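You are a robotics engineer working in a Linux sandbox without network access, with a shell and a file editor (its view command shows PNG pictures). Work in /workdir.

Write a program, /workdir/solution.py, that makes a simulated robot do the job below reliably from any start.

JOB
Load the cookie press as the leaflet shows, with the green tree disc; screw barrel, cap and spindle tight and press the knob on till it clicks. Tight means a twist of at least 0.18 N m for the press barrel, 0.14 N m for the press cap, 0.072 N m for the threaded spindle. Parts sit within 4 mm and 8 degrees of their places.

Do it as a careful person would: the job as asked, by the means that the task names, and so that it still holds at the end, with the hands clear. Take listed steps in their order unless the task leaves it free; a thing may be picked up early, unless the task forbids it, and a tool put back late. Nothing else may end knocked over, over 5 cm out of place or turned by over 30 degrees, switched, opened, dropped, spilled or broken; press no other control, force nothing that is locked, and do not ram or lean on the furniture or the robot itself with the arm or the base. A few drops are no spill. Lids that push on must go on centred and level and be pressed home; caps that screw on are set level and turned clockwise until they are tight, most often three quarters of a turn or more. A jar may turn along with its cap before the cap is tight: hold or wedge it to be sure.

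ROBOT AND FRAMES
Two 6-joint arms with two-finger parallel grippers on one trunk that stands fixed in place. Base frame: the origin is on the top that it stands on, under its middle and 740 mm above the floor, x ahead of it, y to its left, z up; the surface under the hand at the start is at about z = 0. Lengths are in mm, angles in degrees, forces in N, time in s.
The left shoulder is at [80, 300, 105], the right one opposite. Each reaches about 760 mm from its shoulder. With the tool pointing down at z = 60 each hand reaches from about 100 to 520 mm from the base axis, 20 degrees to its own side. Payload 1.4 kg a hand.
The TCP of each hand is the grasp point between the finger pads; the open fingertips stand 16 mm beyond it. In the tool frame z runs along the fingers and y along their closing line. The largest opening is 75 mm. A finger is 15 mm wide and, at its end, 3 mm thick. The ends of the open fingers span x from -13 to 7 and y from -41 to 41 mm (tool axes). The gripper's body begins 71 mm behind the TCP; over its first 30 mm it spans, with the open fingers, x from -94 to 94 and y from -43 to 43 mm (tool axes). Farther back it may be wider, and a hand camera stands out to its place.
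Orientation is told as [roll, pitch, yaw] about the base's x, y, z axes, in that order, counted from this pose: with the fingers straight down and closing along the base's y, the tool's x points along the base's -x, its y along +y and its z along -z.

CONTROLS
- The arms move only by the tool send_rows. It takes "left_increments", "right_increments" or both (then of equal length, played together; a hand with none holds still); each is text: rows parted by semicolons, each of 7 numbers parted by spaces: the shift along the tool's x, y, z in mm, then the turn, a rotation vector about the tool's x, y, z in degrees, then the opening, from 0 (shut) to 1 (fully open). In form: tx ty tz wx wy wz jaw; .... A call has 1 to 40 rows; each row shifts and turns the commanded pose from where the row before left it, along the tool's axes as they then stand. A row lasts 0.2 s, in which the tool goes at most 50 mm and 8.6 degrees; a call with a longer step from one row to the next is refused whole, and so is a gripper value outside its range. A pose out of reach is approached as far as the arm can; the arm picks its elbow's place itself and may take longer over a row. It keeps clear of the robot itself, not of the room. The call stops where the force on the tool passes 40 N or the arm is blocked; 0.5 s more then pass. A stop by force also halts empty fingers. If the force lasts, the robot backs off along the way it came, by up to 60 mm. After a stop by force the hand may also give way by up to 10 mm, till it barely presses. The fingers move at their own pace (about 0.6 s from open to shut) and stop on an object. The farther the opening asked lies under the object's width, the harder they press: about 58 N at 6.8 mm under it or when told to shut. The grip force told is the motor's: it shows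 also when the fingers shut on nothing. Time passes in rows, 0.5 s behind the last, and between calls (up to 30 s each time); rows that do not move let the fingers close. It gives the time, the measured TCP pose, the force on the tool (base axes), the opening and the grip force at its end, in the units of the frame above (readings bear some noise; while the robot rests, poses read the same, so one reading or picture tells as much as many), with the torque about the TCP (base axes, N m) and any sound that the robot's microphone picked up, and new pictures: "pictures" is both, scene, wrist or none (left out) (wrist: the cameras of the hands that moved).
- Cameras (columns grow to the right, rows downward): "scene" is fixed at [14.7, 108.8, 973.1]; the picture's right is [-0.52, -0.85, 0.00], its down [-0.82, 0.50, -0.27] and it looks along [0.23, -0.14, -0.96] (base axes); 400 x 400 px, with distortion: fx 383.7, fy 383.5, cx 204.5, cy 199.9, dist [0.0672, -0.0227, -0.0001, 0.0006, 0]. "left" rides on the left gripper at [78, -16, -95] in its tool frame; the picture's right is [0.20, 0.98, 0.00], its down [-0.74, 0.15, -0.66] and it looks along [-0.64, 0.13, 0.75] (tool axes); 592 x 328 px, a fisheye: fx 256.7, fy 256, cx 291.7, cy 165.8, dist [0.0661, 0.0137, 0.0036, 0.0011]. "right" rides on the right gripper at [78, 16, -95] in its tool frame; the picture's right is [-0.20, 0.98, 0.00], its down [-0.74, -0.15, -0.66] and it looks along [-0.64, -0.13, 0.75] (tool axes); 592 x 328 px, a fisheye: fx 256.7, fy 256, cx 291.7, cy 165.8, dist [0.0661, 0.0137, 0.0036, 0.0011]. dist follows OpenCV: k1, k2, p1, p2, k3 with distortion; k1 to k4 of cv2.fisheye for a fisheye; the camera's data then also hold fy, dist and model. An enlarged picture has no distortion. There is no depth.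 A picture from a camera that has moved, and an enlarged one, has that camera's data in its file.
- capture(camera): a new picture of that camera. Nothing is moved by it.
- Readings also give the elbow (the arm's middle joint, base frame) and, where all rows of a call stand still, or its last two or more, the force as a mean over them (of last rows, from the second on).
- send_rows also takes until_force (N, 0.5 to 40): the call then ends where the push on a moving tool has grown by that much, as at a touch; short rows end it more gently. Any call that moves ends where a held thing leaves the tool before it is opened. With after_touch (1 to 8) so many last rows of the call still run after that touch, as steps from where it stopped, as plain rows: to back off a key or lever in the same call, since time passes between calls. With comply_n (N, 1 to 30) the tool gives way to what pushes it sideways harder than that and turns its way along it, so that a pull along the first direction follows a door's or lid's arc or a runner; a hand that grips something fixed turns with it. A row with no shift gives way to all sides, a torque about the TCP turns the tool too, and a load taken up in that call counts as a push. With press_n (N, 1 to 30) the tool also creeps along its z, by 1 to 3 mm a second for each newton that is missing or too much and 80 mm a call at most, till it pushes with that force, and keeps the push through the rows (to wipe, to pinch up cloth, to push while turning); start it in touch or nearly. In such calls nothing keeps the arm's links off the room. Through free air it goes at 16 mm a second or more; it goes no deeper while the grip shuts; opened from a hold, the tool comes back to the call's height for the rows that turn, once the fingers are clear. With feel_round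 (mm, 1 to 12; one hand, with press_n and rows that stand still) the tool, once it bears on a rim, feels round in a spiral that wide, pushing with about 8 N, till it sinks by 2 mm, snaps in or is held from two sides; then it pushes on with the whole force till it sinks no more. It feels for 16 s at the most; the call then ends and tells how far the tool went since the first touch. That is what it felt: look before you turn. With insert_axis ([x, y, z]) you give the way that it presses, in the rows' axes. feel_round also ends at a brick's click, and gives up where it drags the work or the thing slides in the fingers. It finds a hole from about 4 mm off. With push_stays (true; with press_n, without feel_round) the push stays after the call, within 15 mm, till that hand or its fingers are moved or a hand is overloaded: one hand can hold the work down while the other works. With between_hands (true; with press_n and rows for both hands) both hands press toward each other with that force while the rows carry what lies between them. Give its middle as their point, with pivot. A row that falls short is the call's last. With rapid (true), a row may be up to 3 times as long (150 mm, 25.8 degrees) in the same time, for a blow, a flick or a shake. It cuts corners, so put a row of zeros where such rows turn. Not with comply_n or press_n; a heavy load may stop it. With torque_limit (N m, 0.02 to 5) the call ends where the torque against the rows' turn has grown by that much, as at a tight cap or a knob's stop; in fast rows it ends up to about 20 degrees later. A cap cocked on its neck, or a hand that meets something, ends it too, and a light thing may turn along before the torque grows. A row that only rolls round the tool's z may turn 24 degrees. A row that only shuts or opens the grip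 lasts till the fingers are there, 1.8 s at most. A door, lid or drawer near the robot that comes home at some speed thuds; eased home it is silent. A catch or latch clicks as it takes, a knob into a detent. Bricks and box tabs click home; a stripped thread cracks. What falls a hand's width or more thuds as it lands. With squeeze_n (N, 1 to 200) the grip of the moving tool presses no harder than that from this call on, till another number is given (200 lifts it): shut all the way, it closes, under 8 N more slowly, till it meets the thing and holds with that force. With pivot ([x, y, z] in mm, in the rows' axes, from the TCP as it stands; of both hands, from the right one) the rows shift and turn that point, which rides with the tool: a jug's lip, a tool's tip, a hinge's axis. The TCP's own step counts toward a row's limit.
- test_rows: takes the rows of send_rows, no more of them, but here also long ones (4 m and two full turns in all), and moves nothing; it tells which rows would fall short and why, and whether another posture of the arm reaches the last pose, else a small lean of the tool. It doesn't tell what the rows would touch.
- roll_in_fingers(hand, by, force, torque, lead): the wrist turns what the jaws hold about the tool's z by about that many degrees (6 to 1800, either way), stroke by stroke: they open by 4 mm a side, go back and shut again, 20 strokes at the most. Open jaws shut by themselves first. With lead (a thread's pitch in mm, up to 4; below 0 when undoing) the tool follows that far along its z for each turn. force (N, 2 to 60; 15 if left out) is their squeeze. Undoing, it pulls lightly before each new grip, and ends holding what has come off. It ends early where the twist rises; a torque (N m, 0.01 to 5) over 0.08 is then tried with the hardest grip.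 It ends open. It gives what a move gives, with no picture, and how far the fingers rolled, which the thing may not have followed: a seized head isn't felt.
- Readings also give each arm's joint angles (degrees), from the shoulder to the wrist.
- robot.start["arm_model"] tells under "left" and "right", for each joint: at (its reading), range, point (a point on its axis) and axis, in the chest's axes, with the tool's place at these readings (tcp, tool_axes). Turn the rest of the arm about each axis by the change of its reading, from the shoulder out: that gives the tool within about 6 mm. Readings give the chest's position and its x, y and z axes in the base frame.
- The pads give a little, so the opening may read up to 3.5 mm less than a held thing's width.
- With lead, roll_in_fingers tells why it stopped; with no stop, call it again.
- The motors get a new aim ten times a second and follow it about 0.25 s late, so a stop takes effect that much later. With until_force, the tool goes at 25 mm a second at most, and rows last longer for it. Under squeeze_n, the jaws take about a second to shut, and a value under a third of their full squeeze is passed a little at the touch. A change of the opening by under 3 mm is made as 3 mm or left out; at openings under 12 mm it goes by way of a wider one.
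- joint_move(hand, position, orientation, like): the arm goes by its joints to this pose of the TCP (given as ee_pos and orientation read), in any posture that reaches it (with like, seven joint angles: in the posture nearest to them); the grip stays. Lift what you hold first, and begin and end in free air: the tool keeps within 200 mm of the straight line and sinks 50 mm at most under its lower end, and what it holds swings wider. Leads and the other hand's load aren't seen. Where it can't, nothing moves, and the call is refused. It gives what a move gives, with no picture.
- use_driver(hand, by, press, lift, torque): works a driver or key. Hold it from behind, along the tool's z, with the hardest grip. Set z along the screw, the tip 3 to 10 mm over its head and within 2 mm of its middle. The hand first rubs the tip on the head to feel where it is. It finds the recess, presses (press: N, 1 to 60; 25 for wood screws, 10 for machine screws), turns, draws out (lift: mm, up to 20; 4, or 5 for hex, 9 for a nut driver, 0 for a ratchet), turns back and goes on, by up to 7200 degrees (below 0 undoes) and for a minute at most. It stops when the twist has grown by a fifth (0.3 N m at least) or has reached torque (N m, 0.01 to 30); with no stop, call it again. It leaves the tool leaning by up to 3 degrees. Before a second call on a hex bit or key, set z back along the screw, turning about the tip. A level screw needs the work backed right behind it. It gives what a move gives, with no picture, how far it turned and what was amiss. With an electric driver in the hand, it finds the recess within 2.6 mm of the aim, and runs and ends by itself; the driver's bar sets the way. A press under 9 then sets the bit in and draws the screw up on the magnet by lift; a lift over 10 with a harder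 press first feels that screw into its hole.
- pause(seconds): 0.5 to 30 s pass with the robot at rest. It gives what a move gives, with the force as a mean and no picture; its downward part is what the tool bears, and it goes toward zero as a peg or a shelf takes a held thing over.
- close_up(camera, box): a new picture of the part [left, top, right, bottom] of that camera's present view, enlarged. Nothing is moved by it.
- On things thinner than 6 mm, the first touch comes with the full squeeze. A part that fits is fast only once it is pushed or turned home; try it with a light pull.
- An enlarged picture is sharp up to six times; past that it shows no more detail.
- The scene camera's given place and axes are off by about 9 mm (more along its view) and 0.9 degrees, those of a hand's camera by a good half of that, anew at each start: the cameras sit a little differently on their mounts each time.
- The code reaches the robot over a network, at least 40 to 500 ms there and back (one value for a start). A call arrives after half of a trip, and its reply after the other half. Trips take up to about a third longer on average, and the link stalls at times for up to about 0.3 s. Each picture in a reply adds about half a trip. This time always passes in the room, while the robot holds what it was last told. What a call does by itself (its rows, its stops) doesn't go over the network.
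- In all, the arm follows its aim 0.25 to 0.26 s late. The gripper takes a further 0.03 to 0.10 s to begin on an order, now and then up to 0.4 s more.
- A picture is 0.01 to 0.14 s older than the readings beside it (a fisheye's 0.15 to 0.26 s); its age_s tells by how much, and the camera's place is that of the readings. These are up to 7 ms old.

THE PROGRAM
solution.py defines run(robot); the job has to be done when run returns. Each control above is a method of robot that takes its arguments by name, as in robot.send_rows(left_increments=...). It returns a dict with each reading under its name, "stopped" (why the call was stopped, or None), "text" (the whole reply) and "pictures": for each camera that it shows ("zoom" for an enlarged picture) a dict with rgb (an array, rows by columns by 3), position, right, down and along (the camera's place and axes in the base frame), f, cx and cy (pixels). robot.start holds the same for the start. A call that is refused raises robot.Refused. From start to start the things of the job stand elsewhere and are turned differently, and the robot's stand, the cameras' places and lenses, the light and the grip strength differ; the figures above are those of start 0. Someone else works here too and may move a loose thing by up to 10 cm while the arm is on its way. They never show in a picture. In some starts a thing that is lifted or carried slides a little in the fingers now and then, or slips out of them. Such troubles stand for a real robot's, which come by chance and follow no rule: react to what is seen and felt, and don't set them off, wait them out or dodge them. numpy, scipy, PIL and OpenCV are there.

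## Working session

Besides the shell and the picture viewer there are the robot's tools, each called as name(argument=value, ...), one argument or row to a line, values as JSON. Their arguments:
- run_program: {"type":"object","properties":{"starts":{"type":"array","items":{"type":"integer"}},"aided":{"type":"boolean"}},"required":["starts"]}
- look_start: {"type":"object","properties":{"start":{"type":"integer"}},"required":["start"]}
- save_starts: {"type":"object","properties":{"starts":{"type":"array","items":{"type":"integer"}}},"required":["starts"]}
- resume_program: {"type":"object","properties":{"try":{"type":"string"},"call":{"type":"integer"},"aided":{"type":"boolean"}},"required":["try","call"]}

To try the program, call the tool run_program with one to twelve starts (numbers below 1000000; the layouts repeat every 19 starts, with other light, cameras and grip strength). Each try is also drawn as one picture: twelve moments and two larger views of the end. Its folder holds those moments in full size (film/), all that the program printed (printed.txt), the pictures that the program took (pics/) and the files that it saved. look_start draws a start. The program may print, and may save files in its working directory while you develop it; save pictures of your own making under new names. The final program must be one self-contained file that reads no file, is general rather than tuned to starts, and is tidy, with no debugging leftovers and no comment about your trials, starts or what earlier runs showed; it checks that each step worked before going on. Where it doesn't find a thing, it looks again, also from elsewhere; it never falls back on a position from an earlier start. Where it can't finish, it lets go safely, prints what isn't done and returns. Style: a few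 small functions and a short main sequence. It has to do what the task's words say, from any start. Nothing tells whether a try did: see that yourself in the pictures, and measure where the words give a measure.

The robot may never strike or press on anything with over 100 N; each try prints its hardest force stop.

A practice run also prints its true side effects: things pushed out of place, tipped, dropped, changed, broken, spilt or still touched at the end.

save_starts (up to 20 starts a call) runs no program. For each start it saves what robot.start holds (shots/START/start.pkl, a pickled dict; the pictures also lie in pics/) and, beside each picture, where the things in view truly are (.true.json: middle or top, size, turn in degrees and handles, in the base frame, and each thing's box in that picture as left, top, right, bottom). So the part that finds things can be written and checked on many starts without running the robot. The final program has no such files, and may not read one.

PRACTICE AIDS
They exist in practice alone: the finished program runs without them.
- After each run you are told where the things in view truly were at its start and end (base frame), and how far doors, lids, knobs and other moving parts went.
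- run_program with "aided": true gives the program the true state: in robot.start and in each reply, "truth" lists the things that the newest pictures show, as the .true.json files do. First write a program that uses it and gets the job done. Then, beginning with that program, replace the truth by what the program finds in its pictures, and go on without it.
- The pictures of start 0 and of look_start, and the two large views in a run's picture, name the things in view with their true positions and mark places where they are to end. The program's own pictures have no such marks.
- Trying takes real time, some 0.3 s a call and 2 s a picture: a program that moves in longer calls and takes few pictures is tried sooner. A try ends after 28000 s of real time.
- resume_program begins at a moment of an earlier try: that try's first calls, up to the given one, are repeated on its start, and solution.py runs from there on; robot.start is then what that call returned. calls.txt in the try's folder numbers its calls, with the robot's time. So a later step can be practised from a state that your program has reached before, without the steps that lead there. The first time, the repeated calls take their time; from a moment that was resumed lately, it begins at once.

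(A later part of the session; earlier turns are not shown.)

```bash
cd /workdir && cat src/d_arm.py && cat src/n_look.py
```

```text
# ---------------------------------------------------------------- arms

STIFFNESS = np.array([350, 350, 350, 10, 10, 10])           # of the joints, N m a radian
FRICTION = np.array([0.07, 0.23, 0.19, 0.4, 0.48, 0.52])    # how far a moving joint trails its motor
WOBBLE = np.outer(np.repeat([*np.geomspace(2, 0.5, 12) * (-1) ** np.arange(12), 0], 2), FRICTION)
OPEN, LIMB = 75, 45         # the widest opening, and the radius of an arm


class Arm:
    """One arm. Its poses are true ones: the joint offsets are taken off on the way to the motors."""

    def __init__(self, robot, name, table):
        self.robot, self.name, self.table, self.side = robot, name, table, 1 if name == "left" else -1
        self.links = Linkage(robot.start["arm_model"][name], np.array(robot.start["chest position"]))
        self.offsets, self.lead = np.zeros((2, 6))
        self.opening, self.parked, self.clicked = OPEN, False, False
        self.load = self.hold = None        # the held part and its frame in the tool's
        self.grip = self.grasp = None       # the kind of grip on it, and that grip's width
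        self.source = None                  # its frame where it may be put back
        self.fumbles = 0                    # how often putting it in has gone wrong
        self.other = self.shun = None       # the other arm, and balls round where it is or will be
        self.read(robot.start)
        self.order, self.goal, self.lens = self.reading, self.q, robot.start["pictures"][name]
        self.mount = self.told_mount = np.linalg.inv(self.reading) @ camera_pose(self.lens)

    def read(self, reply):
        def value(key):
            return np.array(reply[f"{self.name}_{key}"])
        axes = Rotation.from_euler("xyz", value("orientation"), degrees=True).as_matrix() @ HANGING
        self.reply, self.width, self.moment = reply, float(value("grip_width")), value("moment")
        self.force = value("mean force" if f"{self.name}_mean force" in reply else "force")
        self.note(pose(value("ee_pos"), axes))

    def note(self, reading):
        self.reading, self.q = reading, self.links.inverse(reading)[0]
        self.tool = self.links.forward(self.q + self.offsets)[0]
        if self.load:
            self.load.frame = self.tool @ self.hold

    @property
    def aim(self):
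        """Where the tool is meant to be."""
        return self.links.forward(self.goal + self.offsets)[0]

    @property
    def span(self):
        """The opening that the fingers need room for."""
        return max(self.width, self.opening)

    def joints(self, goals):
        """The motor angles for true poses, and their room to the joints' ends."""
        q, room = self.links.inverse(goals)
        q = q - self.offsets
        ends = np.minimum(q - self.links.limits[:, 0], self.links.limits[:, 1] - q).min(-1)
        doubt = 4 * np.abs(np.tan(np.radians(q[..., 4] - 90)))      # a wrist turned far aside reads less truly
        return q, np.where(room > -90, ends - np.minimum(doubt, 20), room)

    def rows(self, postures):
        """The rows that lead through motor angles."""
        for order in self.links.forward(np.clip(postures, *(self.links.limits + [1, -1]).T))[0]:
            pieces = 2
            while pieces > 1:
                step = np.linalg.inv(self.order) @ order
                shift, twist = step[:3, 3], turn_of(step[:3, :3])
                pieces = int(max(norm(shift) / 45, norm(twist) / 8)) + 1
                self.order = self.order @ pose(shift / pieces, turn(twist / pieces))
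                values = (*shift / pieces, *twist / pieces, self.opening / OPEN)
                yield " ".join(f"{value:.3f}" for value in values)

    def send(self, postures, **options):
        """Sends motor angles as rows, and sees to it that the arm got there with its load."""
        rows = list(self.rows(postures))
        for first in range(0, len(rows), 40):
            self.read(self.robot.send_rows(**{f"{self.name}_increments": ";".join(rows[first:first + 40])}, **options))
            self.clicked |= "snap" in self.reply["text"] or "click" in self.reply["text"]
            self.table.berth += 8 * ("would meet the" in self.reply["text"])
            fault = self.reply["stopped"] or ("out of reach" if "out of reach" in self.reply["text"] else None)
            if fault:
                self.order, self.goal, self.lead = self.reading, self.q, np.zeros(6)
            if self.load and (self.width < max(self.grasp - 8, 4) or "left the tool" in str(fault)):
                self.slip(fault)
            if fault:
                raise Trouble(f"the {self.name} arm was stopped ({fault})")

    def slip(self, stopped):
        """Notes that the load has left the fingers, unless they have caught it by its thin top."""
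        part = self.load
        if stopped or self.width < 4 or abs(self.width - part.girth(part.height - 4)) > 3:
            self.unload()
            raise Missing(part.name)
        self.hold, self.grasp = self.hold @ pose(-12 * UP), self.width
        self.note(self.reading)

    def pick(self, part, grip, source):
        self.load, self.hold = part, np.linalg.inv(self.tool) @ part.frame
        self.grip, self.grasp, self.source, self.fumbles = grip, self.width, source, 0

    def unload(self):
        if self.load:
            self.load.dent, self.load = np.zeros(3), None

    def move(self, postures=(), rest=0, push=0.0, **options):
        """Follows postures, leading each joint by what friction and a downward push take from it."""
        postures = list(postures) or [self.goal]
        postures = np.array(postures + postures[-1:] * rest)
        tool, points, axes = self.links.forward(postures + self.offsets)
        torques = np.cross(axes, tool[:, None, :3, 3] - points) @ -UP * np.reshape(push, (-1, 1)) / 1000
        orders = postures + np.degrees(torques / STIFFNESS)
        for order, posture in zip(orders, postures):
            self.lead = np.where(np.abs(posture - self.goal) > 0.03, FRICTION * np.sign(posture - self.goal), self.lead)
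            order += self.lead
            self.goal = posture
        self.send(orders, **options)

    def settle(self, tolerance, tries=2):
        """Closes in on the goal. A dying wobble leaves each joint in the middle of its friction's play."""
        for _ in range(tries):
            miss = self.goal - self.q
            if norm(self.aim[:3, 3] - self.tool[:3, 3]) < tolerance and np.abs(miss).max() < 0.6 * tolerance:
                return
            sag = miss - np.clip(miss, -np.abs(self.lead), np.abs(self.lead))
            self.order = self.links.forward(self.links.inverse(self.order)[0] - 0.7 * sag)[0]
            self.lead = np.zeros(6)
            self.send(self.goal + WOBBLE)

    def paced(self, path, pace):
        """Postures along path(0..1), no farther apart than pace mm and 6 degrees."""
        tools = self.links.forward(path(np.linspace(0, 1, 13)[:, None]))[0]
        steps = np.linalg.inv(tools[:-1]) @ tools[1:]
        rows = 12 * max(norm(steps[:, :3, 3]).max() / pace, norm(turn_of(steps[:, :3, :3])).max() / 6)
        return path(np.linspace(0, 1, int(rows) + 2)[1:, None])

    def line(self, goal, pace):
        """Postures to a pose, straight in space."""
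        start = self.aim
        shift, twist = goal[:3, 3] - start[:3, 3], turn_of(goal[:3, :3] @ start[:3, :3].T)
        return self.paced(
            lambda t: self.joints(pose(start[:3, 3] + t * shift, turn(t * twist) @ start[:3, :3]))[0], pace)

    def gap(self, points, but=()):
        """How far points keep from the things on the table and from the other arm."""
        gap, middles = self.table.gap(points, [self.load, *but]), self.shun[:, :3]
        near = np.all((points > middles.min(0) - 130) & (points < middles.max(0) + 130), -1)
        gap[near] = np.minimum(gap[near], (cdist(points[near], middles) - self.shun[:, 3]).min(-1))
        return gap

    def limbs(self, q, first=2):
        """The joints from the elbow or another one on, and points between them."""
        joints = self.links.forward(q + self.offsets)[1][..., first:, :]
        inner, outer = joints[..., :-1, :], joints[..., 1:, :]
        return np.concatenate([joints, (2 * inner + outer) / 3, (inner + 2 * outer) / 3], -2)

    def outreach(self, q):
        """How far the wrist keeps ahead of the shoulder's upright axis, over which the arm would flip."""
        _, joints, axes = self.links.forward(q)
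        return np.sum((joints[..., 5, :] - joints[..., 0, :]) * np.cross(axes[..., 1, :], UP), -1) - 55

    def hand(self, q, width):
        """Balls that cover the hand in a posture."""
        balls = hand_balls(width, self.side)
        return np.c_[carry(self.links.forward(q + self.offsets)[0], balls[:, :3]), balls[:, 3]]

    def bulk(self, q, sink=0):
        """Balls round the arm in a posture, but for its fingers' ends, with room for it to sink."""
        balls = self.hand(q, self.span)
        balls = np.r_[balls[balls[:, 3] > 9], np.pad(self.limbs(q, 1), ((0, 0), (0, 1)), constant_values=LIMB)]
        downs = np.linspace(0, sink, int(sink / 30 + 1.9))
        return np.concatenate([balls + [0, 0, -down, self.table.berth] for down in downs])

    def clearance(self, q, width, but=(), ground=None):
        """How far the hand, its load and the forearm keep from everything.

        With a ground under them, the fingers' ends and the load count as needing less room.
        """
        balls = hand_balls(width, self.side)
        if self.load:
            along = np.linspace(0, self.load.height, 6)[:, None, None] * UP
            rim = turn(np.arange(0, 360, 45)[:, None] * UP) @ X * self.load.radius
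            balls = np.r_[balls, np.pad(carry(self.hold, (along + rim).reshape(-1, 3)), ((0, 0), (0, 1)))]
        middles = carry(self.links.forward(q + self.offsets)[0], balls[:, :3])
        ends = (balls[:, 2] > -30) & (ground is not None)
        floor = np.where(ends, (ground or 0) - 4, self.table.floor)
        gaps = np.minimum(self.gap(middles, but), middles[..., 2] - floor) - balls[:, 3]
        return np.min([np.where(ends, 2 * gaps + 3, gaps).min(-1), self.gap(self.limbs(q)).min(-1) - LIMB,
                       self.outreach(q)], 0)

    def ease(self, tools, width, but=(), ground=None):
        """How well the arm can stand at each pose: the least of its room in the joints and to things."""
        q, room = self.joints(tools)
        return np.minimum(room, self.clearance(q, width, but, ground)) + 0.03 * np.minimum(room, 60)

    def route(self, goal):
        """Postures that lead to a pose round everything on the table."""
        end, room = self.joints(goal)
        if room < -2:
            raise Trouble(f"the {self.name} arm can't reach there")
        ends = np.array([self.goal, end])
        share = np.linspace(0, 1, 14)[:, None]
        at_ends = self.clearance(ends, self.span)[:, None] - 2
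        spread = np.linspace(0, 1, 1500)[:, None] * [25, 25, 25, 30, 25, 25]
        vias = ends.mean(0) + spread * np.random.default_rng(0).normal(size=spread.shape)
        vias = vias[np.all((vias > self.links.limits[:, 0] + 3) & (vias < self.links.limits[:, 1] - 3), -1)]
        for margin, batch in itertools.product((18, 8), np.array_split(vias, [1, *range(10, len(vias), 40)])):
            legs = ends[:, None] + share * (batch[:, None, None] - ends[:, None])
            need = np.minimum(margin, at_ends + (2 * margin - 6) * share.T)
            free = np.all(self.clearance(legs, self.span) > need, axis=(1, 2))
            if free.any():
                stops = [ends[0], batch[free.argmax()], ends[1]]
                return np.concatenate([self.paced(lambda t: a + t * (b - a), 30) for a, b in zip(stops, stops[1:])])
        raise Trouble(f"the {self.name} arm finds no free way")

    def travel(self, goal):
        self.parked = False
        self.move(self.route(goal), rest=2)
        self.settle(3)

    def glide(self, goal, pace=8):
        self.move(self.line(goal, pace), rest=2)

    def retreat(self):
        """Backs out along the fingers till they have room to open."""
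        ways = np.arange(30, 90, 10)
        tools = pose(-np.outer(ways, self.aim[:3, 2])) @ self.aim
        self.glide(tools[np.argmax(np.minimum(self.ease(tools, OPEN), 16) - ways / 20)])
        self.opening = OPEN

    def jaws(self, opening, rest=2, **options):
        self.opening = min(opening, OPEN)
        self.move(rest=rest, **options)

    def view(self, picture):
        self.note(camera_pose(picture) @ np.linalg.inv(self.told_mount))
        return View(self, picture)

    def zoom(self, points, margin=12):
        """An enlarged picture of the part of the view that holds these points."""
        pixels = View(self, self.lens).project(points)
        middle, half = (pixels.max(0) + pixels.min(0)) / 2, np.ptp(pixels, axis=0).max() / 2 + margin
        size = np.array(self.lens["rgb"].shape[1::-1])
        half = min(max(half, 45), size.min() / 2)
        middle = np.clip(middle, half, size - half)
        box = [int(v) for v in (*(middle - half), *(middle + half))]
        return self.view(self.robot.close_up(camera=self.name, box=box)["pictures"]["zoom"])


# ---------------------------------------------------------------- looking closely

Vantage = namedtuple("Vantage", "score arm tool")


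def vantages(arms, parts, points, way, slant):
    """Poses for a hand's camera to see points of some parts from, at a slant to a direction, the best first."""
    middle, distance = (points.max(0) + points.min(0)) / 2, 125 + 0.7 * np.ptp(points, axis=0).max()
    frames, options = pose(middle, facing(*grid(YAWS[::2], np.arange(-20, 61, 10), (-25, 0, 25)))), []
    for arm, back in itertools.product(arms, (0, 50, 100)):
        view = View(arm, arm.lens)
        spot = arm.mount[:3, 3] * [1, 0, 1] + (distance + back) * turn((-12 if arm.load else -28) * Y) @ UP
        tools = frames @ pose(-spot)
        lines = (tools @ arm.mount)[:, :3, 3] - middle
        off = np.abs(angle(lines, way) - slant)
        tools, lines, off = tools[off < 25], lines[off < 25], off[off < 25]
        free = arm.table.gap(middle + lines[:, None] * np.linspace(0.2, 1, 9)[:, None], [arm.load, *parts]).min(-1)
        score = np.minimum(np.minimum(arm.ease(tools, arm.span), free + 2), 20) - off / 2.5 - effort(arm, tools)
        score -= 25 * (1 - view.clear(view.project(carry(view.tool @ np.linalg.inv(tools), points[::4]))).mean(-1))
        options += map(Vantage, score - 4 * arm.parked - back / 20, itertools.repeat(arm), tools)
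    return sorted(options, key=lambda option: -option.score)


def chance(table, count):
    """What is added to the costs of options after a failure, so that others get a turn."""
    return np.random.default_rng(table.failures).uniform(0, 2 * min(table.failures, 2), count)


def effort(arm, tools):
    """What it costs to turn the hand to each pose."""
    return 0.015 * norm(turn_of(tools[:, :3, :3] @ arm.tool[:3, :3].T)) + chance(arm.table, len(tools))


def go(arm, tool):
    """Takes one hand to a pose, with the other out of its way."""
    park([arm.other])
    arm.travel(tool)


def find_near(part, view, shift, tilt, others, least):
    """Fits a part to an enlarged picture as it should stand, or else leaning any way."""
    start, middle = part.frame, part.middle
    for lean in [np.zeros(3), *(20 * turn(YAWS[::10, None] * part.axis) @ start[:3, 0])]:
        part.frame = swing(middle, lean) @ start
        if sight([part], [view], shift, tilt, pose(middle), others, least):
            return
    part.frame = start
    raise Missing(part.name)


def find_exactly(arm, part):
    """Finds a part from close by, and which way up it is. In doubt it counts as upright."""
    view, others, found = arm.zoom(outline([part]), 30), arm.table.around(part), []
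    starts = [part.frame]
    if part.name in PASSED:
        starts.append(part.frame @ pose(2 * FIRST_GRIPS[part.name].height * UP, turn(180 * X)))
    for part.frame in starts:
        with suppress(Missing):
            find_near(part, view, (3, 3, 1.8), 3, others, FAINTLY if part.confirmed else SURELY)
            found.append((match([part], [view], others, 3) + 0.05 * (part.axis[2] > 0.7), part.frame))
    _, part.frame = max(found, key=lambda option: option[0], default=(0, starts[0]))
    if not found:
        raise Missing(part.name)


def find_press(table, views, height, but):
    """Finds the press without one part in enlarged pictures, most exactly about a height."""
    table.stack(np.append(table.press[0].at(0)[:2], table.top), 0)
    seen = sight(table.shell(but), views, (2.5, 2.5, 1.2), (0.4, 0.4, 0), table.seat(height), [but, *table.press])
    table.stack(table.press[0].at(height), height)
    table.top += 0.2 * np.clip(table.press[0].at(0)[2] - table.top, -2, 2)
    return seen


def rim_edge(part, view, radius, height):
    """How marked an edge there is at a radius of the barrel's end, once that end is fitted to the view."""
    fit([part], [view], 1.5, (1, 1, 0), part.frame @ pose(height * UP))
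    radii = np.arange(20, 24, 0.1)
    pixels = view.project(part.circle(radii, height))
    tones = cv2.remap(view.tones, pixels.astype(np.float32), None, cv2.INTER_LINEAR)
    steps = norm(np.gradient(ndimage.uniform_filter1d(tones, 3, 0), axis=0)) * view.clear(pixels).all(0)
    return (steps / (steps.max(0) + 0.01)).mean(1)[np.abs(radii - radius) < 0.25].max()


def right_way(arm, part):
    """Whether the barrel's top is where it is thought to be. That end alone is chamfered inside."""
    start, view = part.frame, arm.zoom(part.circle(part.radius, part.height))
    chamfered = rim_edge(part, view, 21.8, part.height)
    part.reverse()
    plain = rim_edge(part, view, 21, 0)
    part.frame = start
    return chamfered > plain


def tell_ends(arms, part):
    """Finds the barrel's foot, which alone takes the ring's thread."""
    foot, top = (vantages(arms, [part], part.circle(part.radius, height), way, 32)[0]
                 for height, way in ((0, -part.axis), (part.height, part.axis)))
    if foot.score > top.score:
        top = foot
        part.reverse()
    go(top.arm, top.tool)
    find_exactly(top.arm, part)
    if not right_way(top.arm, part):
        part.reverse()


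def astray(table, part, height):
    """How far a part's foot is beside the press's axis, how far above a height, and how much it leans."""
    offset = part.at(0) - table.seat(height)[:3, 3]
    return norm(offset[:2]), offset[2], angle(part.axis, UP)


def at_press(table, part):
    return norm((part.middle - table.press[0].middle)[:2]) < 15


def colours(view, points):
    """The red, green and blue of those points that lie in the picture and beside the fingers."""
    columns, rows = np.rint(view.project(points)[view.clear(view.project(points))]).astype(int).T
    return view.rgb[rows, columns].T


def colour_shows(view, part, press):
    """Whether the disc or the dough lies in the press. The walls mirror them, so colour tells more than edges."""
    if part.name == "disc":
        rim, floor = (colours(view, press[0].circle(*circle)) for circle in ((26, 22), (19, 12)))
        return np.sum(rim[1] > rim[0]) <= 0.03 * rim.shape[1] and np.sum(floor[1] > floor[0]) > floor.shape[1] / 2
    top = part.circle(np.array([5, 10, 15]), part.height).reshape(-1, 3)
    red = colours(view, top[~press[-1].hides(top, view.eye)])[0]
    return np.sum(red > 0.55 * np.median(view.rgb[..., 0])) > 0.7 * len(red)


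def inspect(arms, table, part):
    """Checks that a part which the hand has left rests in the press. If not, it no longer counts to it."""
    place = PLACES[part.name]
    _, arm, tool = vantages(arms, table.press, outline(table.press), UP, place.slant)[0]
    go(arm, tool)
    view = arm.zoom(outline(table.press))
    if not find_press(table, [view], place.rim, part) and not table.press[0].confirmed:
        raise Missing("press")
    table.press[0].confirmed = False
    table.press.remove(part)
    if part.name not in ("disc", "dough"):
        find_near(part, view, (1, 1, 2), 0.5 if part.name in INNER else 2, table.press, FAINTLY)
    elif not colour_shows(view, part, table.press):
        raise Missing(part.name)
    aside, above, lean = astray(table, part, place.rest)
    if part.name == "barrel" and above < -2.6 and not right_way(arm, part):
        part.reverse()
        raise Trouble("the barrel is upside down")
    if aside > 4.5 or above > 4 or lean > 6:
        raise Trouble(f"the {part.name} sits {above:.0f} mm high, {aside:.0f} mm aside and {lean:.0f} degrees askew")
    table.add(part, part.level)
```

```bash
cd /workdir && cat src/a_parts.py && cat src/f_find.py && cat src/m_survey.py
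```

```text
# ---------------------------------------------------------------- parts

# Half sections as (radius, height) corners, counterclockwise.
SECTIONS = {
    "ring": [(20.4, 0), (27.6, 0), (27.6, 22), (25.3, 22), (24, 20.8), (24, 10), (18.7, 10)],
    "disc": [(0, 0), (23.4, 0), (23.4, 2.4), (0, 2.4)],
    "barrel": [(21, 0), (22.6, 0), (23.4, 1.5), (22.6, 9), (22.6, 96), (23.4, 103.5), (22.6, 105), (21.8, 105),
               (21, 104.2)],
    "dough": [(0, 0), (17.3, 0), (19.3, 2), (19.3, 77), (17.3, 79), (0, 79)],
    "piston": [(0, 0), (18.9, 0), (20.35, 1.5), (20.35, 13), (9.5, 13), (9.5, 23), (6.7, 23), (5.7, 22),
               (5.7, 8), (0, 8)],
    "cap": [(24, 0), (27.7, 0), (27.7, 14), (25.6, 16), (11, 17), (11, 26), (6.6, 26), (5.4, 24.9),
            (5.4, 12), (24, 12)],
    "spindle": [(0, 0), *((4 + k % 2, 2 * k) for k in range(41)), (4, 82), (10.9, 82), (10.9, 96), (4, 96), (4, 107),
                (2.8, 108), (0, 108)],
    "knob": [(0, 0), (19, 0), (22, 3), (22, 15), (16, 21), (0, 21)],
}


# The heights of each part's foot in the finished press and where it rests when it is put in, the
# height of the rim that it has to pass, the gap over that rim at which it is lined up, how far aside
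# and above it may seem to be once it is past the rim, and how far off the vertical it is best seen.
Place = namedtuple("Place", "seat rest rim hover aside above slant")
PLACES = {
    "disc": Place(10, 10, 22, 6, 4, 3, 20),
    "barrel": Place(12.4, 17.4, 22, 5, 3, 1.8, 50),
    "dough": Place(12.4, 12.4, 117, 6, 8, 7, 20),
    "piston": Place(91.4, 91.4, 117, 7, 6, 6, 25),
    "cap": Place(106, 110.5, 117, 12, 3, 3, 50),
    "spindle": Place(112, 128, 132, 4, 2.4, 2.2, 55),
    "knob": Place(207.5, 209.5, 220, 6, 2.5, 4, 55),
}
INNER = ("disc", "dough", "piston")


class Part:
    """A turned body. Its frame stands at the middle of its foot, with z along its axis."""
    GRAIN, BORDER = 0.25, 4

    def __init__(self, name, section=None, frame=None):
        self.name, self.frame = name, frame
        self.level = 0.0            # the height of its foot in the press
        self.confirmed = False      # whether it was missed, and then surveyed in the same place
        self.twists = []            # what the wrist has read while screwing it
        self.turned = 0.0           # how far it has been screwed
        self.dent = np.zeros(3)     # along which of its directions a grip squashes it, and by what share
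        self.section = np.array(SECTIONS[name.split()[-1]] if section is None else section, float)
        self.radius, self.height = self.section.max(0)
        self.limit = np.array([self.radius, self.height + self.BORDER]) + self.BORDER
        solid = np.zeros((self.limit / self.GRAIN).astype(int)[::-1] + 2, np.uint8)
        cv2.fillPoly(solid, [np.rint((self.section + [0, self.BORDER]) / self.GRAIN).astype(np.int32)], 1)
        self.field = (ndimage.distance_transform_edt(1 - solid) - ndimage.distance_transform_edt(solid)) * self.GRAIN

    @property
    def axis(self):
        return self.frame[:3, 2]

    def at(self, height):
        return self.frame[:3, 3] + height * self.axis

    @property
    def middle(self):
        return self.at(self.height / 2)

    @property
    def spine(self):
        return self.at(self.height * np.linspace(0.1, 0.9, 9)[:, None])

    @property
    def centre(self):
        return self.frame @ pose(self.height / 2 * UP)

    @property
    def end_for_end(self):
        return pose(self.height * UP, turn(180 * X))

    def reverse(self):
        self.frame = self.frame @ self.end_for_end

    def circle(self, radius, height):
        """Points round the axis, for one radius or many."""
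        return carry(self.frame, np.multiply.outer(radius, turn(YAWS[:, None] * UP) @ X) + height * UP)

    def gap(self, points):
        """How far points lie outside of the body."""
        offset = points - self.frame[:3, 3]
        height = offset @ self.axis
        radius = np.sqrt(np.abs(np.einsum("...i,...i", offset, offset) - height ** 2))
        r, h = np.minimum(radius, self.limit[0]), np.clip(height + self.BORDER, 0, self.limit[1])
        near = self.field[(h / self.GRAIN + 0.5).astype(int), (r / self.GRAIN + 0.5).astype(int)]
        return near + np.hypot(radius - r, height + self.BORDER - h)

    def girth(self, height):
        radii = np.arange(0, 40, self.GRAIN)
        return 2 * np.max(radii * (self.gap(carry(self.frame, np.outer(radii, X) + height * UP)) <= 0))

    def edges(self, eye, spacing):
        """Points on the creases and on the outline as seen from the eye, with the edges' directions."""
        eye = carry(np.linalg.inv(self.frame), eye)
        points, directions = [], []
        for (r, h), (r2, h2) in zip(self.section, np.roll(self.section, -1, 0)):
            around = np.linspace(0, 2 * np.pi, int(2 * np.pi * r / spacing), endpoint=False)
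            out = np.c_[np.cos(around), np.sin(around), 0 * around]
            points.append(r * out + h * UP)
            directions.append(np.cross(UP, out))
            if h == h2 or r + r2 == 0:
                continue
            grazing = (r + (eye[2] - h) * (r2 - r) / (h2 - h)) / norm(eye[:2])
            share = np.linspace(0, 1, int(abs(h2 - h) / spacing) + 2)[1:-1, None]
            for side in (-1, 1) if abs(grazing) < 1 else ():
                around = np.arctan2(eye[1], eye[0]) + side * np.arccos(grazing)
                out = np.array([np.cos(around), np.sin(around), 0])
                along = (r2 - r) * out + (h2 - h) * UP
                points.append(r * out + h * UP + share * along)
                directions.append(unit(along) + 0 * share)
        return carry(self.frame, np.concatenate(points)), np.concatenate(directions) @ self.frame[:3, :3].T

    def hides(self, points, eye):
        """Which points the body hides from the eye."""
        toward, walked = unit(eye - points), np.full(len(points), 0.5)
        hidden = np.zeros(len(points), bool)
        for _ in range(40):
            gap = self.gap(points + walked[:, None] * toward)
            hidden |= gap < -0.4
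            walked = np.minimum(walked + np.maximum(0.6 * gap, 0.2 + 0.15 * walked.clip(0, 8)), norm(eye - points))
        return hidden


def standing(point, axis=UP):
    """A frame at a point, with z along an axis."""
    return pose(point, np.column_stack([*across(axis), axis]))


def outline(parts):
    return np.concatenate([part.edges(part.middle + [300, 200, 100], 6)[0] for part in parts])


# ---------------------------------------------------------------- the hand

# A finger's cuts: the tool's z, from x, to x, and the thickness.
FINGER = np.array([(15.5, 0, 7, 3), (0, -13, 7, 6), (-25, -33, 7, 13), (-45, -56, 6, 21), (-59, -84, 5, 26),
                   (-71, -86, 4, 26)])


def finger_corners(width):
    """The corners of both fingers' cuts at an opening, in the tool's frame."""
    return np.array([[[(x, side * (width / 2 + y), z) for x in (back, front) for y in (0, thick)]
                      for z, back, front, thick in FINGER] for side in (-1, 1)])


def hand_balls(width, side):
    """Balls that cover the hand, as x, y, z and radius in the tool's frame."""
    balls = []
    for z in (14, 9, 3, -4, -12, -22, -33, -45, -57, -66):
        back, front, thick = (np.interp(-z, -FINGER[:, 0], FINGER[:, k]) for k in (1, 2, 3))
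        radius = thick / 2
        for x in np.linspace(back + radius, front - radius, int((front - back) / (thick + 4)) + 2):
            balls += [(x, sign * (width / 2 + radius), z, radius) for sign in (-1, 1)]
    balls += [(x, y, -87, 17) for x in (-79, -55, -31, -7) for y in (-36, -12, 12, 36)]
    balls += [(-44, 0, z, 36) for z in (-115, -145)]
    return np.array(balls + [(22, -5 * side, -122, 14), (54, -10 * side, -115, 14), (86, -16 * side, -106, 20)])


# ---------------------------------------------------------------- the table

BOARD, POST, TALLEST = 8, 22, 120       # the heights of the boards, the discs' posts and the loose parts
BOARD_SPAN = 205                        # how far a board may reach from a stand on it


def pillar(name, foot, radius, height):
    return Part(name, [(0, 0), (radius, 0), (radius, height), (0, height)], pose(foot))


class Table:
    """What stands where."""

    def __init__(self):
        self.parts, self.press, self.leaflet = {}, [], None      # press: the parts put together so far
        self.floor = TALLEST        # what the hands stay above
        self.top = 0.0              # the table's height under the press, as surveyed
        self.failures = 0           # how often the present step has gone wrong
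        self.berth = 18             # the room that an arm leaves to the rest of the robot
        self.stands = [pillar("post", -999 * UP, 12, POST), pillar("holder", -999 * UP, 14, 36)]
        self.fixtures = [pillar("pole", (0, 0, 0), 25, 500), pillar("pole's foot", (0, 0, 0), 55, 25),
                         pillar("arm's base", (65, 300, 0), 42, 137), pillar("arm's base", (65, -300, 0), 42, 137)]

    def seat(self, height):
        return pose(self.press[0].at(0) + np.multiply.outer(height, UP))

    def stack(self, point, height):
        """Stands the press upright, with this height of its axis at a point."""
        for part in self.press:
            part.frame = pose(point + (part.level - height) * UP)

    def shell(self, but):
        """The parts of the press that show from outside, without one."""
        return [part for part in self.press if part.name not in INNER and part is not but]

    def add(self, part, level):
        part.level, part.frame = level, self.seat(level)
        self.press.append(part)

    def around(self, part):
        return [thing for thing in self.things([part]) if norm(thing.middle - part.middle) < 150]

    def things(self, but=()):
        return [thing for thing in (*self.parts.values(), *self.stands, *self.fixtures) if thing not in but]

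    def gap(self, points, but=()):
        """How far points keep from the things on the table."""
        gap = np.full(points.shape[:-1], 70.0)
        if self.leaflet is not None:
            frame, half = self.leaflet
            beyond = np.abs((points - frame[:3, 3]) @ frame[:3, :3]) - half
            gap = np.minimum(gap, norm(np.maximum(beyond, 0)) + np.minimum(beyond.max(-1), 0))
        for thing in self.things(but):
            near = norm(points - thing.middle) < np.hypot(thing.radius, thing.height / 2) + 70
            gap[near] = np.minimum(gap[near], thing.gap(points[near]) - self.berth * (thing.name == "arm's base"))
        return gap


# ---------------------------------------------------------------- finding things

# Colours against the table's wood: the mean and the spread of brightness and two hues.
LOOKS = {
    "green": [(-0.4, -1.15, 0.2), (0.3, 0.25, 0.12)],
    "yellow": [(0, -0.5, 0.8), (0.3, 0.15, 0.22)],
    "red": [(-0.5, 1.25, -0.18), (0.3, 0.28, 0.1)],
    "orange": [(-0.8, 0.42, 0.3), (0.35, 0.13, 0.16)],
    "cream": [(0, -0.105, 0.15), (0.3, 0.03, 0.09)],
    "grey": [(-0.3, 0.01, -0.16), (0.45, 0.035, 0.09)],
}
WOOD, PAPER = (0.25, 0.025, 0.06), (0.15, 0.025, 0.05)       # the spreads of the two backgrounds
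COLOURS = {"disc": "green", "cross disc": "yellow", "star disc": "red", "knob": "red", "cap": "orange",
           "ring": "orange", "dough": "cream", "barrel": "grey", "piston": "grey", "spindle": "grey"}
SPARES = ("cross disc", "star disc")
VOXEL, CORNER, GRID = 4, np.array([80, -480, 2]), (120, 240, 32)
VOXELS = (np.moveaxis(np.indices(GRID), 0, -1) * VOXEL + CORNER).astype(np.float32)
RESTS = [UP, -UP] + [turn(yaw * UP) @ turn(tilt * Y) @ UP for tilt, step in ((45, 45), (90, 15))
                     for yaw in range(0, 360, step)]


def backgrounds(view, table):
    """The pixels that look toward the table's top, and those that look toward the leaflet."""
    rays = view.rays(np.indices(view.rgb.shape[1::-1]).T) @ view.frame[:3, :3].T
    ground = view.eye + rays * (view.eye[2] / np.maximum(-rays[..., 2:], 1e-3))
    frame, half = table.leaflet
    eye, along = carry(np.linalg.inv(frame), view.eye), rays @ frame[:3, :3]
    face = eye + along * ((-half[0] - eye[0]) / np.maximum(along[..., :1], 1e-3))
    paper = np.all(np.abs(face[..., 1:]) < half[1:] + [10, 5], -1) & (carry(frame, face)[..., 2] > 0)
    top = np.all((ground[..., :2] > [20, -600]) & (ground[..., :2] < [600, 600]), -1) & ~paper
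    return top & ~view.fingers, paper & ~view.fingers


def colour_shares(view, top, paper):
    """For each pixel, how likely it has each of the looks."""
    tones = cv2.GaussianBlur(view.tones, (0, 0), 0.8) - np.median(view.tones[top], axis=0)
    tones[..., 1] -= 0.65 * tones[..., 2]

    def odds(mean, spread):
        return np.exp(-np.sum(((tones - mean) / spread) ** 2, -1) / 2) / np.prod(spread)
    rivals = 3 + 3 * odds(0, WOOD)
    if paper.any():
        rivals += 30 * paper * odds(np.median(tones[paper], axis=0), PAPER)
    looks = np.stack([odds(*look) for look in LOOKS.values()], -1)
    return (looks / (looks + rivals[..., None])).astype(np.float32)


def colour_votes(views, table):
    """For each look, in what share of the views each voxel over the table shows it."""
    votes, count = np.zeros((*GRID, len(LOOKS)), np.float32), np.full(GRID, 2, np.float32)
    for view in views:
        (top, paper), pixels = backgrounds(view, table), view.project(VOXELS)
        if top.sum() < 3000:
            continue
        seen = view.inside(pixels)
        columns, rows = np.moveaxis(np.where(seen[..., None], pixels + 0.5, 0).astype(int), -1, 0)
        seen &= (top | paper)[rows, columns]
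        votes[seen] += colour_shares(view, top, paper)[rows[seen], columns[seen]]
        count += seen
    return dict(zip(LOOKS, np.moveaxis(votes / count[..., None], -1, 0)))


def peaks(score, count=6):
    """The best cells of a map of the table, as their scores and places."""
    for _ in range(count):
        cell = np.array(np.unravel_index(score.argmax(), score.shape))
        yield score.max(), np.append(CORNER[:2] + cell * VOXEL, 0)
        score[tuple(slice(max(k - 8, 0), k + 9) for k in cell)] = -1


def coloured_places(part, votes):
    """Likely ways for a part to rest on the table: with its colour within it, and none of it around."""
    part.frame = pose(-part.height / 2 * UP)
    cloud = np.random.default_rng(0).uniform(-1, 1, (30000, 3)) * (np.array([part.radius] * 2 + [part.height / 2]) + 12)
    gap = part.gap(cloud)
    inner, outer = cloud[gap < 0][:150], cloud[(gap > 5) & (gap < 12)][:150]
    layers = np.pad(np.moveaxis(votes, 2, 0), ((0, 0), (20, 20), (20, 20)))

    def mean(points):
        cells = np.rint((points - CORNER * UP) / VOXEL).astype(int) + [20, 20, 0]
        cells = cells[(cells[:, 2] >= 0) & (cells[:, 2] < GRID[2])]
        return sum(layers[z, x:x + GRID[0], y:y + GRID[1]] for x, y, z in cells) / len(cells)

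    for axis, floor in itertools.product(RESTS, (4, POST) if part.height < 5 else (6,)):
        frame = standing((0, 0, 0), axis)
        frame = lifted(frame, floor - carry(frame, inner)[:, 2].min())
        for score, place in peaks(mean(carry(frame, inner)) - mean(carry(frame, outer))):
            yield score * (1.5 if axis[2] == 1 else 1), pose(place) @ frame @ part.frame


def lying_places(part, views, shares):
    """Likely places of a lying tube, which mirrors the table: each edge votes for the axis it would outline.

    The share of its colour along that axis weighs the votes.
    """
    votes, levels = np.zeros((2, 2, 24, *GRID[:2])), (part.radius, part.radius + BOARD)
    for view in views:
        gx, gy = (slope[..., 0] for slope in view.slopes(1.0))
        edge = cv2.Canny((1000 * gx).astype(np.int16), (1000 * gy).astype(np.int16), 50, 100, L2gradient=True) > 0
        edge &= ~view.fingers
        pixels = np.argwhere(edge)[:, ::-1]
        rays, beside = (view.rays(p) @ view.frame[:3, :3].T for p in (pixels, pixels + unit(np.c_[gy[edge], -gx[edge]])))
        normals = unit(np.cross(rays, beside))
        yaws = np.degrees(np.arctan2(normals[:, 0], -normals[:, 1])) % 180
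        normals *= np.sign(np.sum(normals * np.cross(turn(yaws[:, None] * UP) @ X, rays), -1))[:, None]
        for k, side in np.ndindex(2, 2):
            start = view.eye + (2 * side - 1) * part.radius * normals
            far = (start[:, 2] - levels[k]) / np.maximum(-rays[:, 2], 1e-3)
            cells = ((start + rays * far[:, None] - CORNER)[:, :2] / VOXEL + 0.5)
            votes[k, side] += np.histogramdd(np.c_[yaws / 7.5, cells], [np.arange(n + 1) for n in votes.shape[2:]])[0]
    votes = ndimage.gaussian_filter1d(np.sqrt(votes), 0.6, 2, mode="wrap")
    cells = np.moveaxis(np.indices((33, 33)) - 16, 0, -1) * VOXEL
    for k, j in np.ndindex(2, 24):
        axis = turn(7.5 * (j + 0.5) * UP) @ X
        off = cells @ np.cross(UP, axis)[:2]
        line = (np.abs(cells @ axis[:2]) < part.height / 2) * (np.exp(-off ** 2 / 12) - 0.35 * np.exp(-off ** 2 / 100))
        for score, place in peaks(np.minimum(*(cv2.filter2D(side, -1, line) for side in votes[k, :, j]))):
            part.frame = standing(place + levels[k] * UP - part.height / 2 * axis, axis)
            share = ndimage.map_coordinates(shares, ((part.spine - CORNER) / VOXEL).T, order=0).mean()
            yield score * (0.05 + share), part.frame


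def best_views(part, views, count=8):
    def worth(view):
        return view.clear(view.project(outline([part]))).mean() / norm(view.eye - part.middle)
    return sorted(views, key=worth)[-count:]


def likely_places(table, part, views, votes, but):
    """Scores and frames of the places where a part may be, and how far off these may be."""
    votes = votes[COLOURS[part.name]].copy()
    points = VOXELS[votes > 0.05]
    off_fixtures = np.min([fixture.gap(points) for fixture in table.fixtures[:4]], 0)
    votes[votes > 0.05] *= (table.gap(points, but) > 2) & (off_fixtures > 25)
    if part.name in SPARES:
        votes *= norm(VOXELS - table.stands[0].middle) < 120
    if part.name == "barrel":
        return lying_places(part, views, votes), (2.5, 2.5, 10)
    if part in table.press:
        return ((score, pose([*at[:2, 3], table.top])) for score, at in coloured_places(part, votes)), (5, 5, 0.5)
    return coloured_places(part, votes), (5, 5, 3)


def find(table, part, views, votes, expected):
    """Stands a part where it best fits the views, and tells how well it does. An expected place counts double."""
    but = table.stands + table.press * (part in table.press)
    places, shift = likely_places(table, part, views, votes, but)
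    places = [(score * (1 + sum(norm(carry(frame, part.height / 2 * UP) - spot) < 15 for spot in expected)), frame)
              for score, frame in places]
    tried, options = [], [(0, -1, part.frame)]
    for score, part.frame in sorted(places, key=lambda place: -place[0]):
        if len(tried) == 10 or (max(option[0] for option in options) > 0.14 and score < 0.6 * options[1][1]):
            break
        if table.gap(part.spine, but).min() > 6 and not any(
                norm(middle - part.middle) < 25 and abs(axis @ part.axis) > 0.8 for middle, axis in tried):
            tried.append((part.middle, part.axis))
            near = best_views(part, views)
            fit([part], near, shift, (3, 3, 0), part.centre, rounds=(1, 0.5))
            fit([part], near, np.minimum(shift, 2), (8, 8, 0), part.centre, rounds=(1, 0.5, 0.25))
            options.append((match([part], near, [], 6) * (table.gap(part.spine, but).min() > 3), score, part.frame))
    merit, _, part.frame = max(options, key=lambda option: option[0] * option[1])
    return merit


def find_leaflet(views):
    """The box round the leaflet, from the features that lie in its leaning plane."""
    points = []
    for i, j, a, b in matched_rays(views):
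        a, b, base = a @ views[i].frame[:3, :3].T, b @ views[j].frame[:3, :3].T, views[j].eye - views[i].eye
        square = np.cross(a, b)
        good = (np.abs(unit(square) @ base) < 2) & (norm(square) > 0.15)
        points.append((views[i].eye + a * (np.sum(np.cross(base, b) * square, -1) / norm(square) ** 2)[:, None])[good])
    points = np.concatenate(points)
    points = points[np.all((points > [250, -500, 15]) & (points < [750, 500, 300]), -1)]
    trios = points[np.random.default_rng(0).integers(len(points), size=(500, 3))]
    normals = unit(np.cross(trios[:, 1] - trios[:, 0], trios[:, 2] - trios[:, 0]))
    near = np.abs(points @ normals.T - np.sum(normals * trios[:, 0], -1)) < 5
    points = points[near[:, (near.sum(0) * (np.abs(normals[:, 0]) > 0.5)).argmax()]]
    normal = np.linalg.svd(points - points.mean(0), full_matrices=False)[2][2]
    back = normal * np.sign(normal[0])
    side = unit(np.cross(UP, back))
    frame = pose(points.mean(0), np.column_stack([back, side, np.cross(back, side)]))
    ends = np.percentile((points - points.mean(0)) @ side, [0.5, 99.5])
    half = np.array([40, np.ptp(ends) / 2 + 25, 160])
    return frame @ pose([half[0] - 2, ends.mean(), half[2] - 10 - frame[2, 3] / frame[2, 2]]), half


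# ---------------------------------------------------------------- survey

# For the left arm, mirrored for the right: the tool's x, y, z, yaw, pitch and lean.
LOOKOUTS = [(320, 300, 160, 0, 0, 0), (210, 330, 165, -80, 5, 12), (215, 280, 160, -10, 3, 0),
            (250, 130, 160, -20, 0, 0), (220, 30, 170, -100, 5, 25), (160, 80, 270, -45, 35, 0),
            (220, 160, 190, 0, 40, -30), (260, 330, 270, -55, 35, 25)]
PARKING = (200, 450, 280, 50, 35, 0)


def station(arm, x, y, z, yaw, pitch, lean):
    return pose([x, y * arm.side, z], facing(yaw * arm.side, pitch, lean * arm.side))


def park(arms):
    """Takes arms out of the way. Each plans its next move as if the other were parked too."""
    for arm in arms:
        if not arm.parked:
            arm.shun = arm.other.bulk(arm.other.q)
            arm.travel(station(arm, *PARKING))
            arm.opening = arm.opening if arm.load else OPEN
        arm.parked, arm.shun = True, arm.other.bulk(arm.other.joints(station(arm.other, *PARKING))[0])


def tour(arm, attempt):
    """Pictures from an arm's lookouts. These shift from one attempt to the next, and rise over what is in the way."""
    views, random = [], np.random.default_rng(attempt)
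    for lookout in LOOKOUTS:
        lookout = lookout + min(attempt, 1) * random.uniform(-1, 1, 6) * [25, 25, 0, 15, 0, 0]
        for rise in (0, 50, 100):
            tool = station(arm, *lookout + rise * np.array([0, 0, 1, 0, 0.25, 0]))
            if arm.joints(tool)[1] > 1 and arm.clearance(arm.joints(tool)[0], arm.width) > 15:
                with suppress(Trouble):     # a picture from short of the lookout serves too
                    arm.travel(tool)
                views.append(arm.view(arm.robot.capture(camera=arm.name)["pictures"][arm.name]))
                break
    park([arm])
    return views


def chart(table, views, but=(), missed=None):
    """Maps the parts that lie about. One that hardly shows or hardly moved stays as it was, unless it was missed."""
    votes, known = colour_votes(views, table), table.parts
    table.parts = {part.name: part for part in but if part} if known and known["ring"] in but else {}
    for name in COLOURS:
        part = known.get(name) or Part(name)
        before, expected = part.frame, [part.middle] if name in known and name != missed else []
        if part not in but:
            faint = find(table, part, views, votes, expected) < 0.14
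            if expected and (faint or norm(part.middle - expected[0]) < 15):
                part.frame = before
        part.confirmed = name == missed and norm(part.middle - carry(before, part.height / 2 * UP)) < 10
        table.parts[name] = part
        for stand, (owner, level) in zip(table.stands, (("disc", POST), ("spindle", BOARD))):
            upright = abs(part.axis[2]) > 0.95 and abs(outline([part])[:, 2].min() - level - 3) < 8
            if name == owner and part not in but and (upright or before is None):
                stand.frame = pose(part.middle * [1, 1, 0])
        if name == "ring":
            table.press = table.press or [part]
            table.stack(part.middle, part.height / 2)
            table.top = part.at(0)[2]
    table.floor = BOARD


def first_survey(arms, table):
    views = []
    for arm, other in itertools.permutations(arms):
        arm.other, arm.shun = other, other.bulk(other.q)
        arm.glide(pose([-10, 0, 150 - arm.aim[2, 3]]) @ arm.aim, 12)
        views += tour(arm, 0)
    calibrate(arms, views)
    table.leaflet = find_leaflet(views)
    chart(table, views)


def search(arms, table, name):
    """Surveys the table anew for a missing thing, well clear of where a missing press may stand."""
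    fixtures = table.fixtures
    if name == "press":
        top = max(outline(table.press)[:, 2])
        table.fixtures = fixtures + [pillar("unknown", table.press[0].at(0), 120, top)]
    table.floor = TALLEST
    try:
        park(arms)
        views = [view for arm in arms for view in tour(arm, table.failures)]
    finally:
        table.fixtures, table.floor = fixtures, BOARD
    placed = [arm.load for arm in arms] + table.press[int(name == "press"):]
    chart(table, views, placed, "ring" if name == "press" else name)
```

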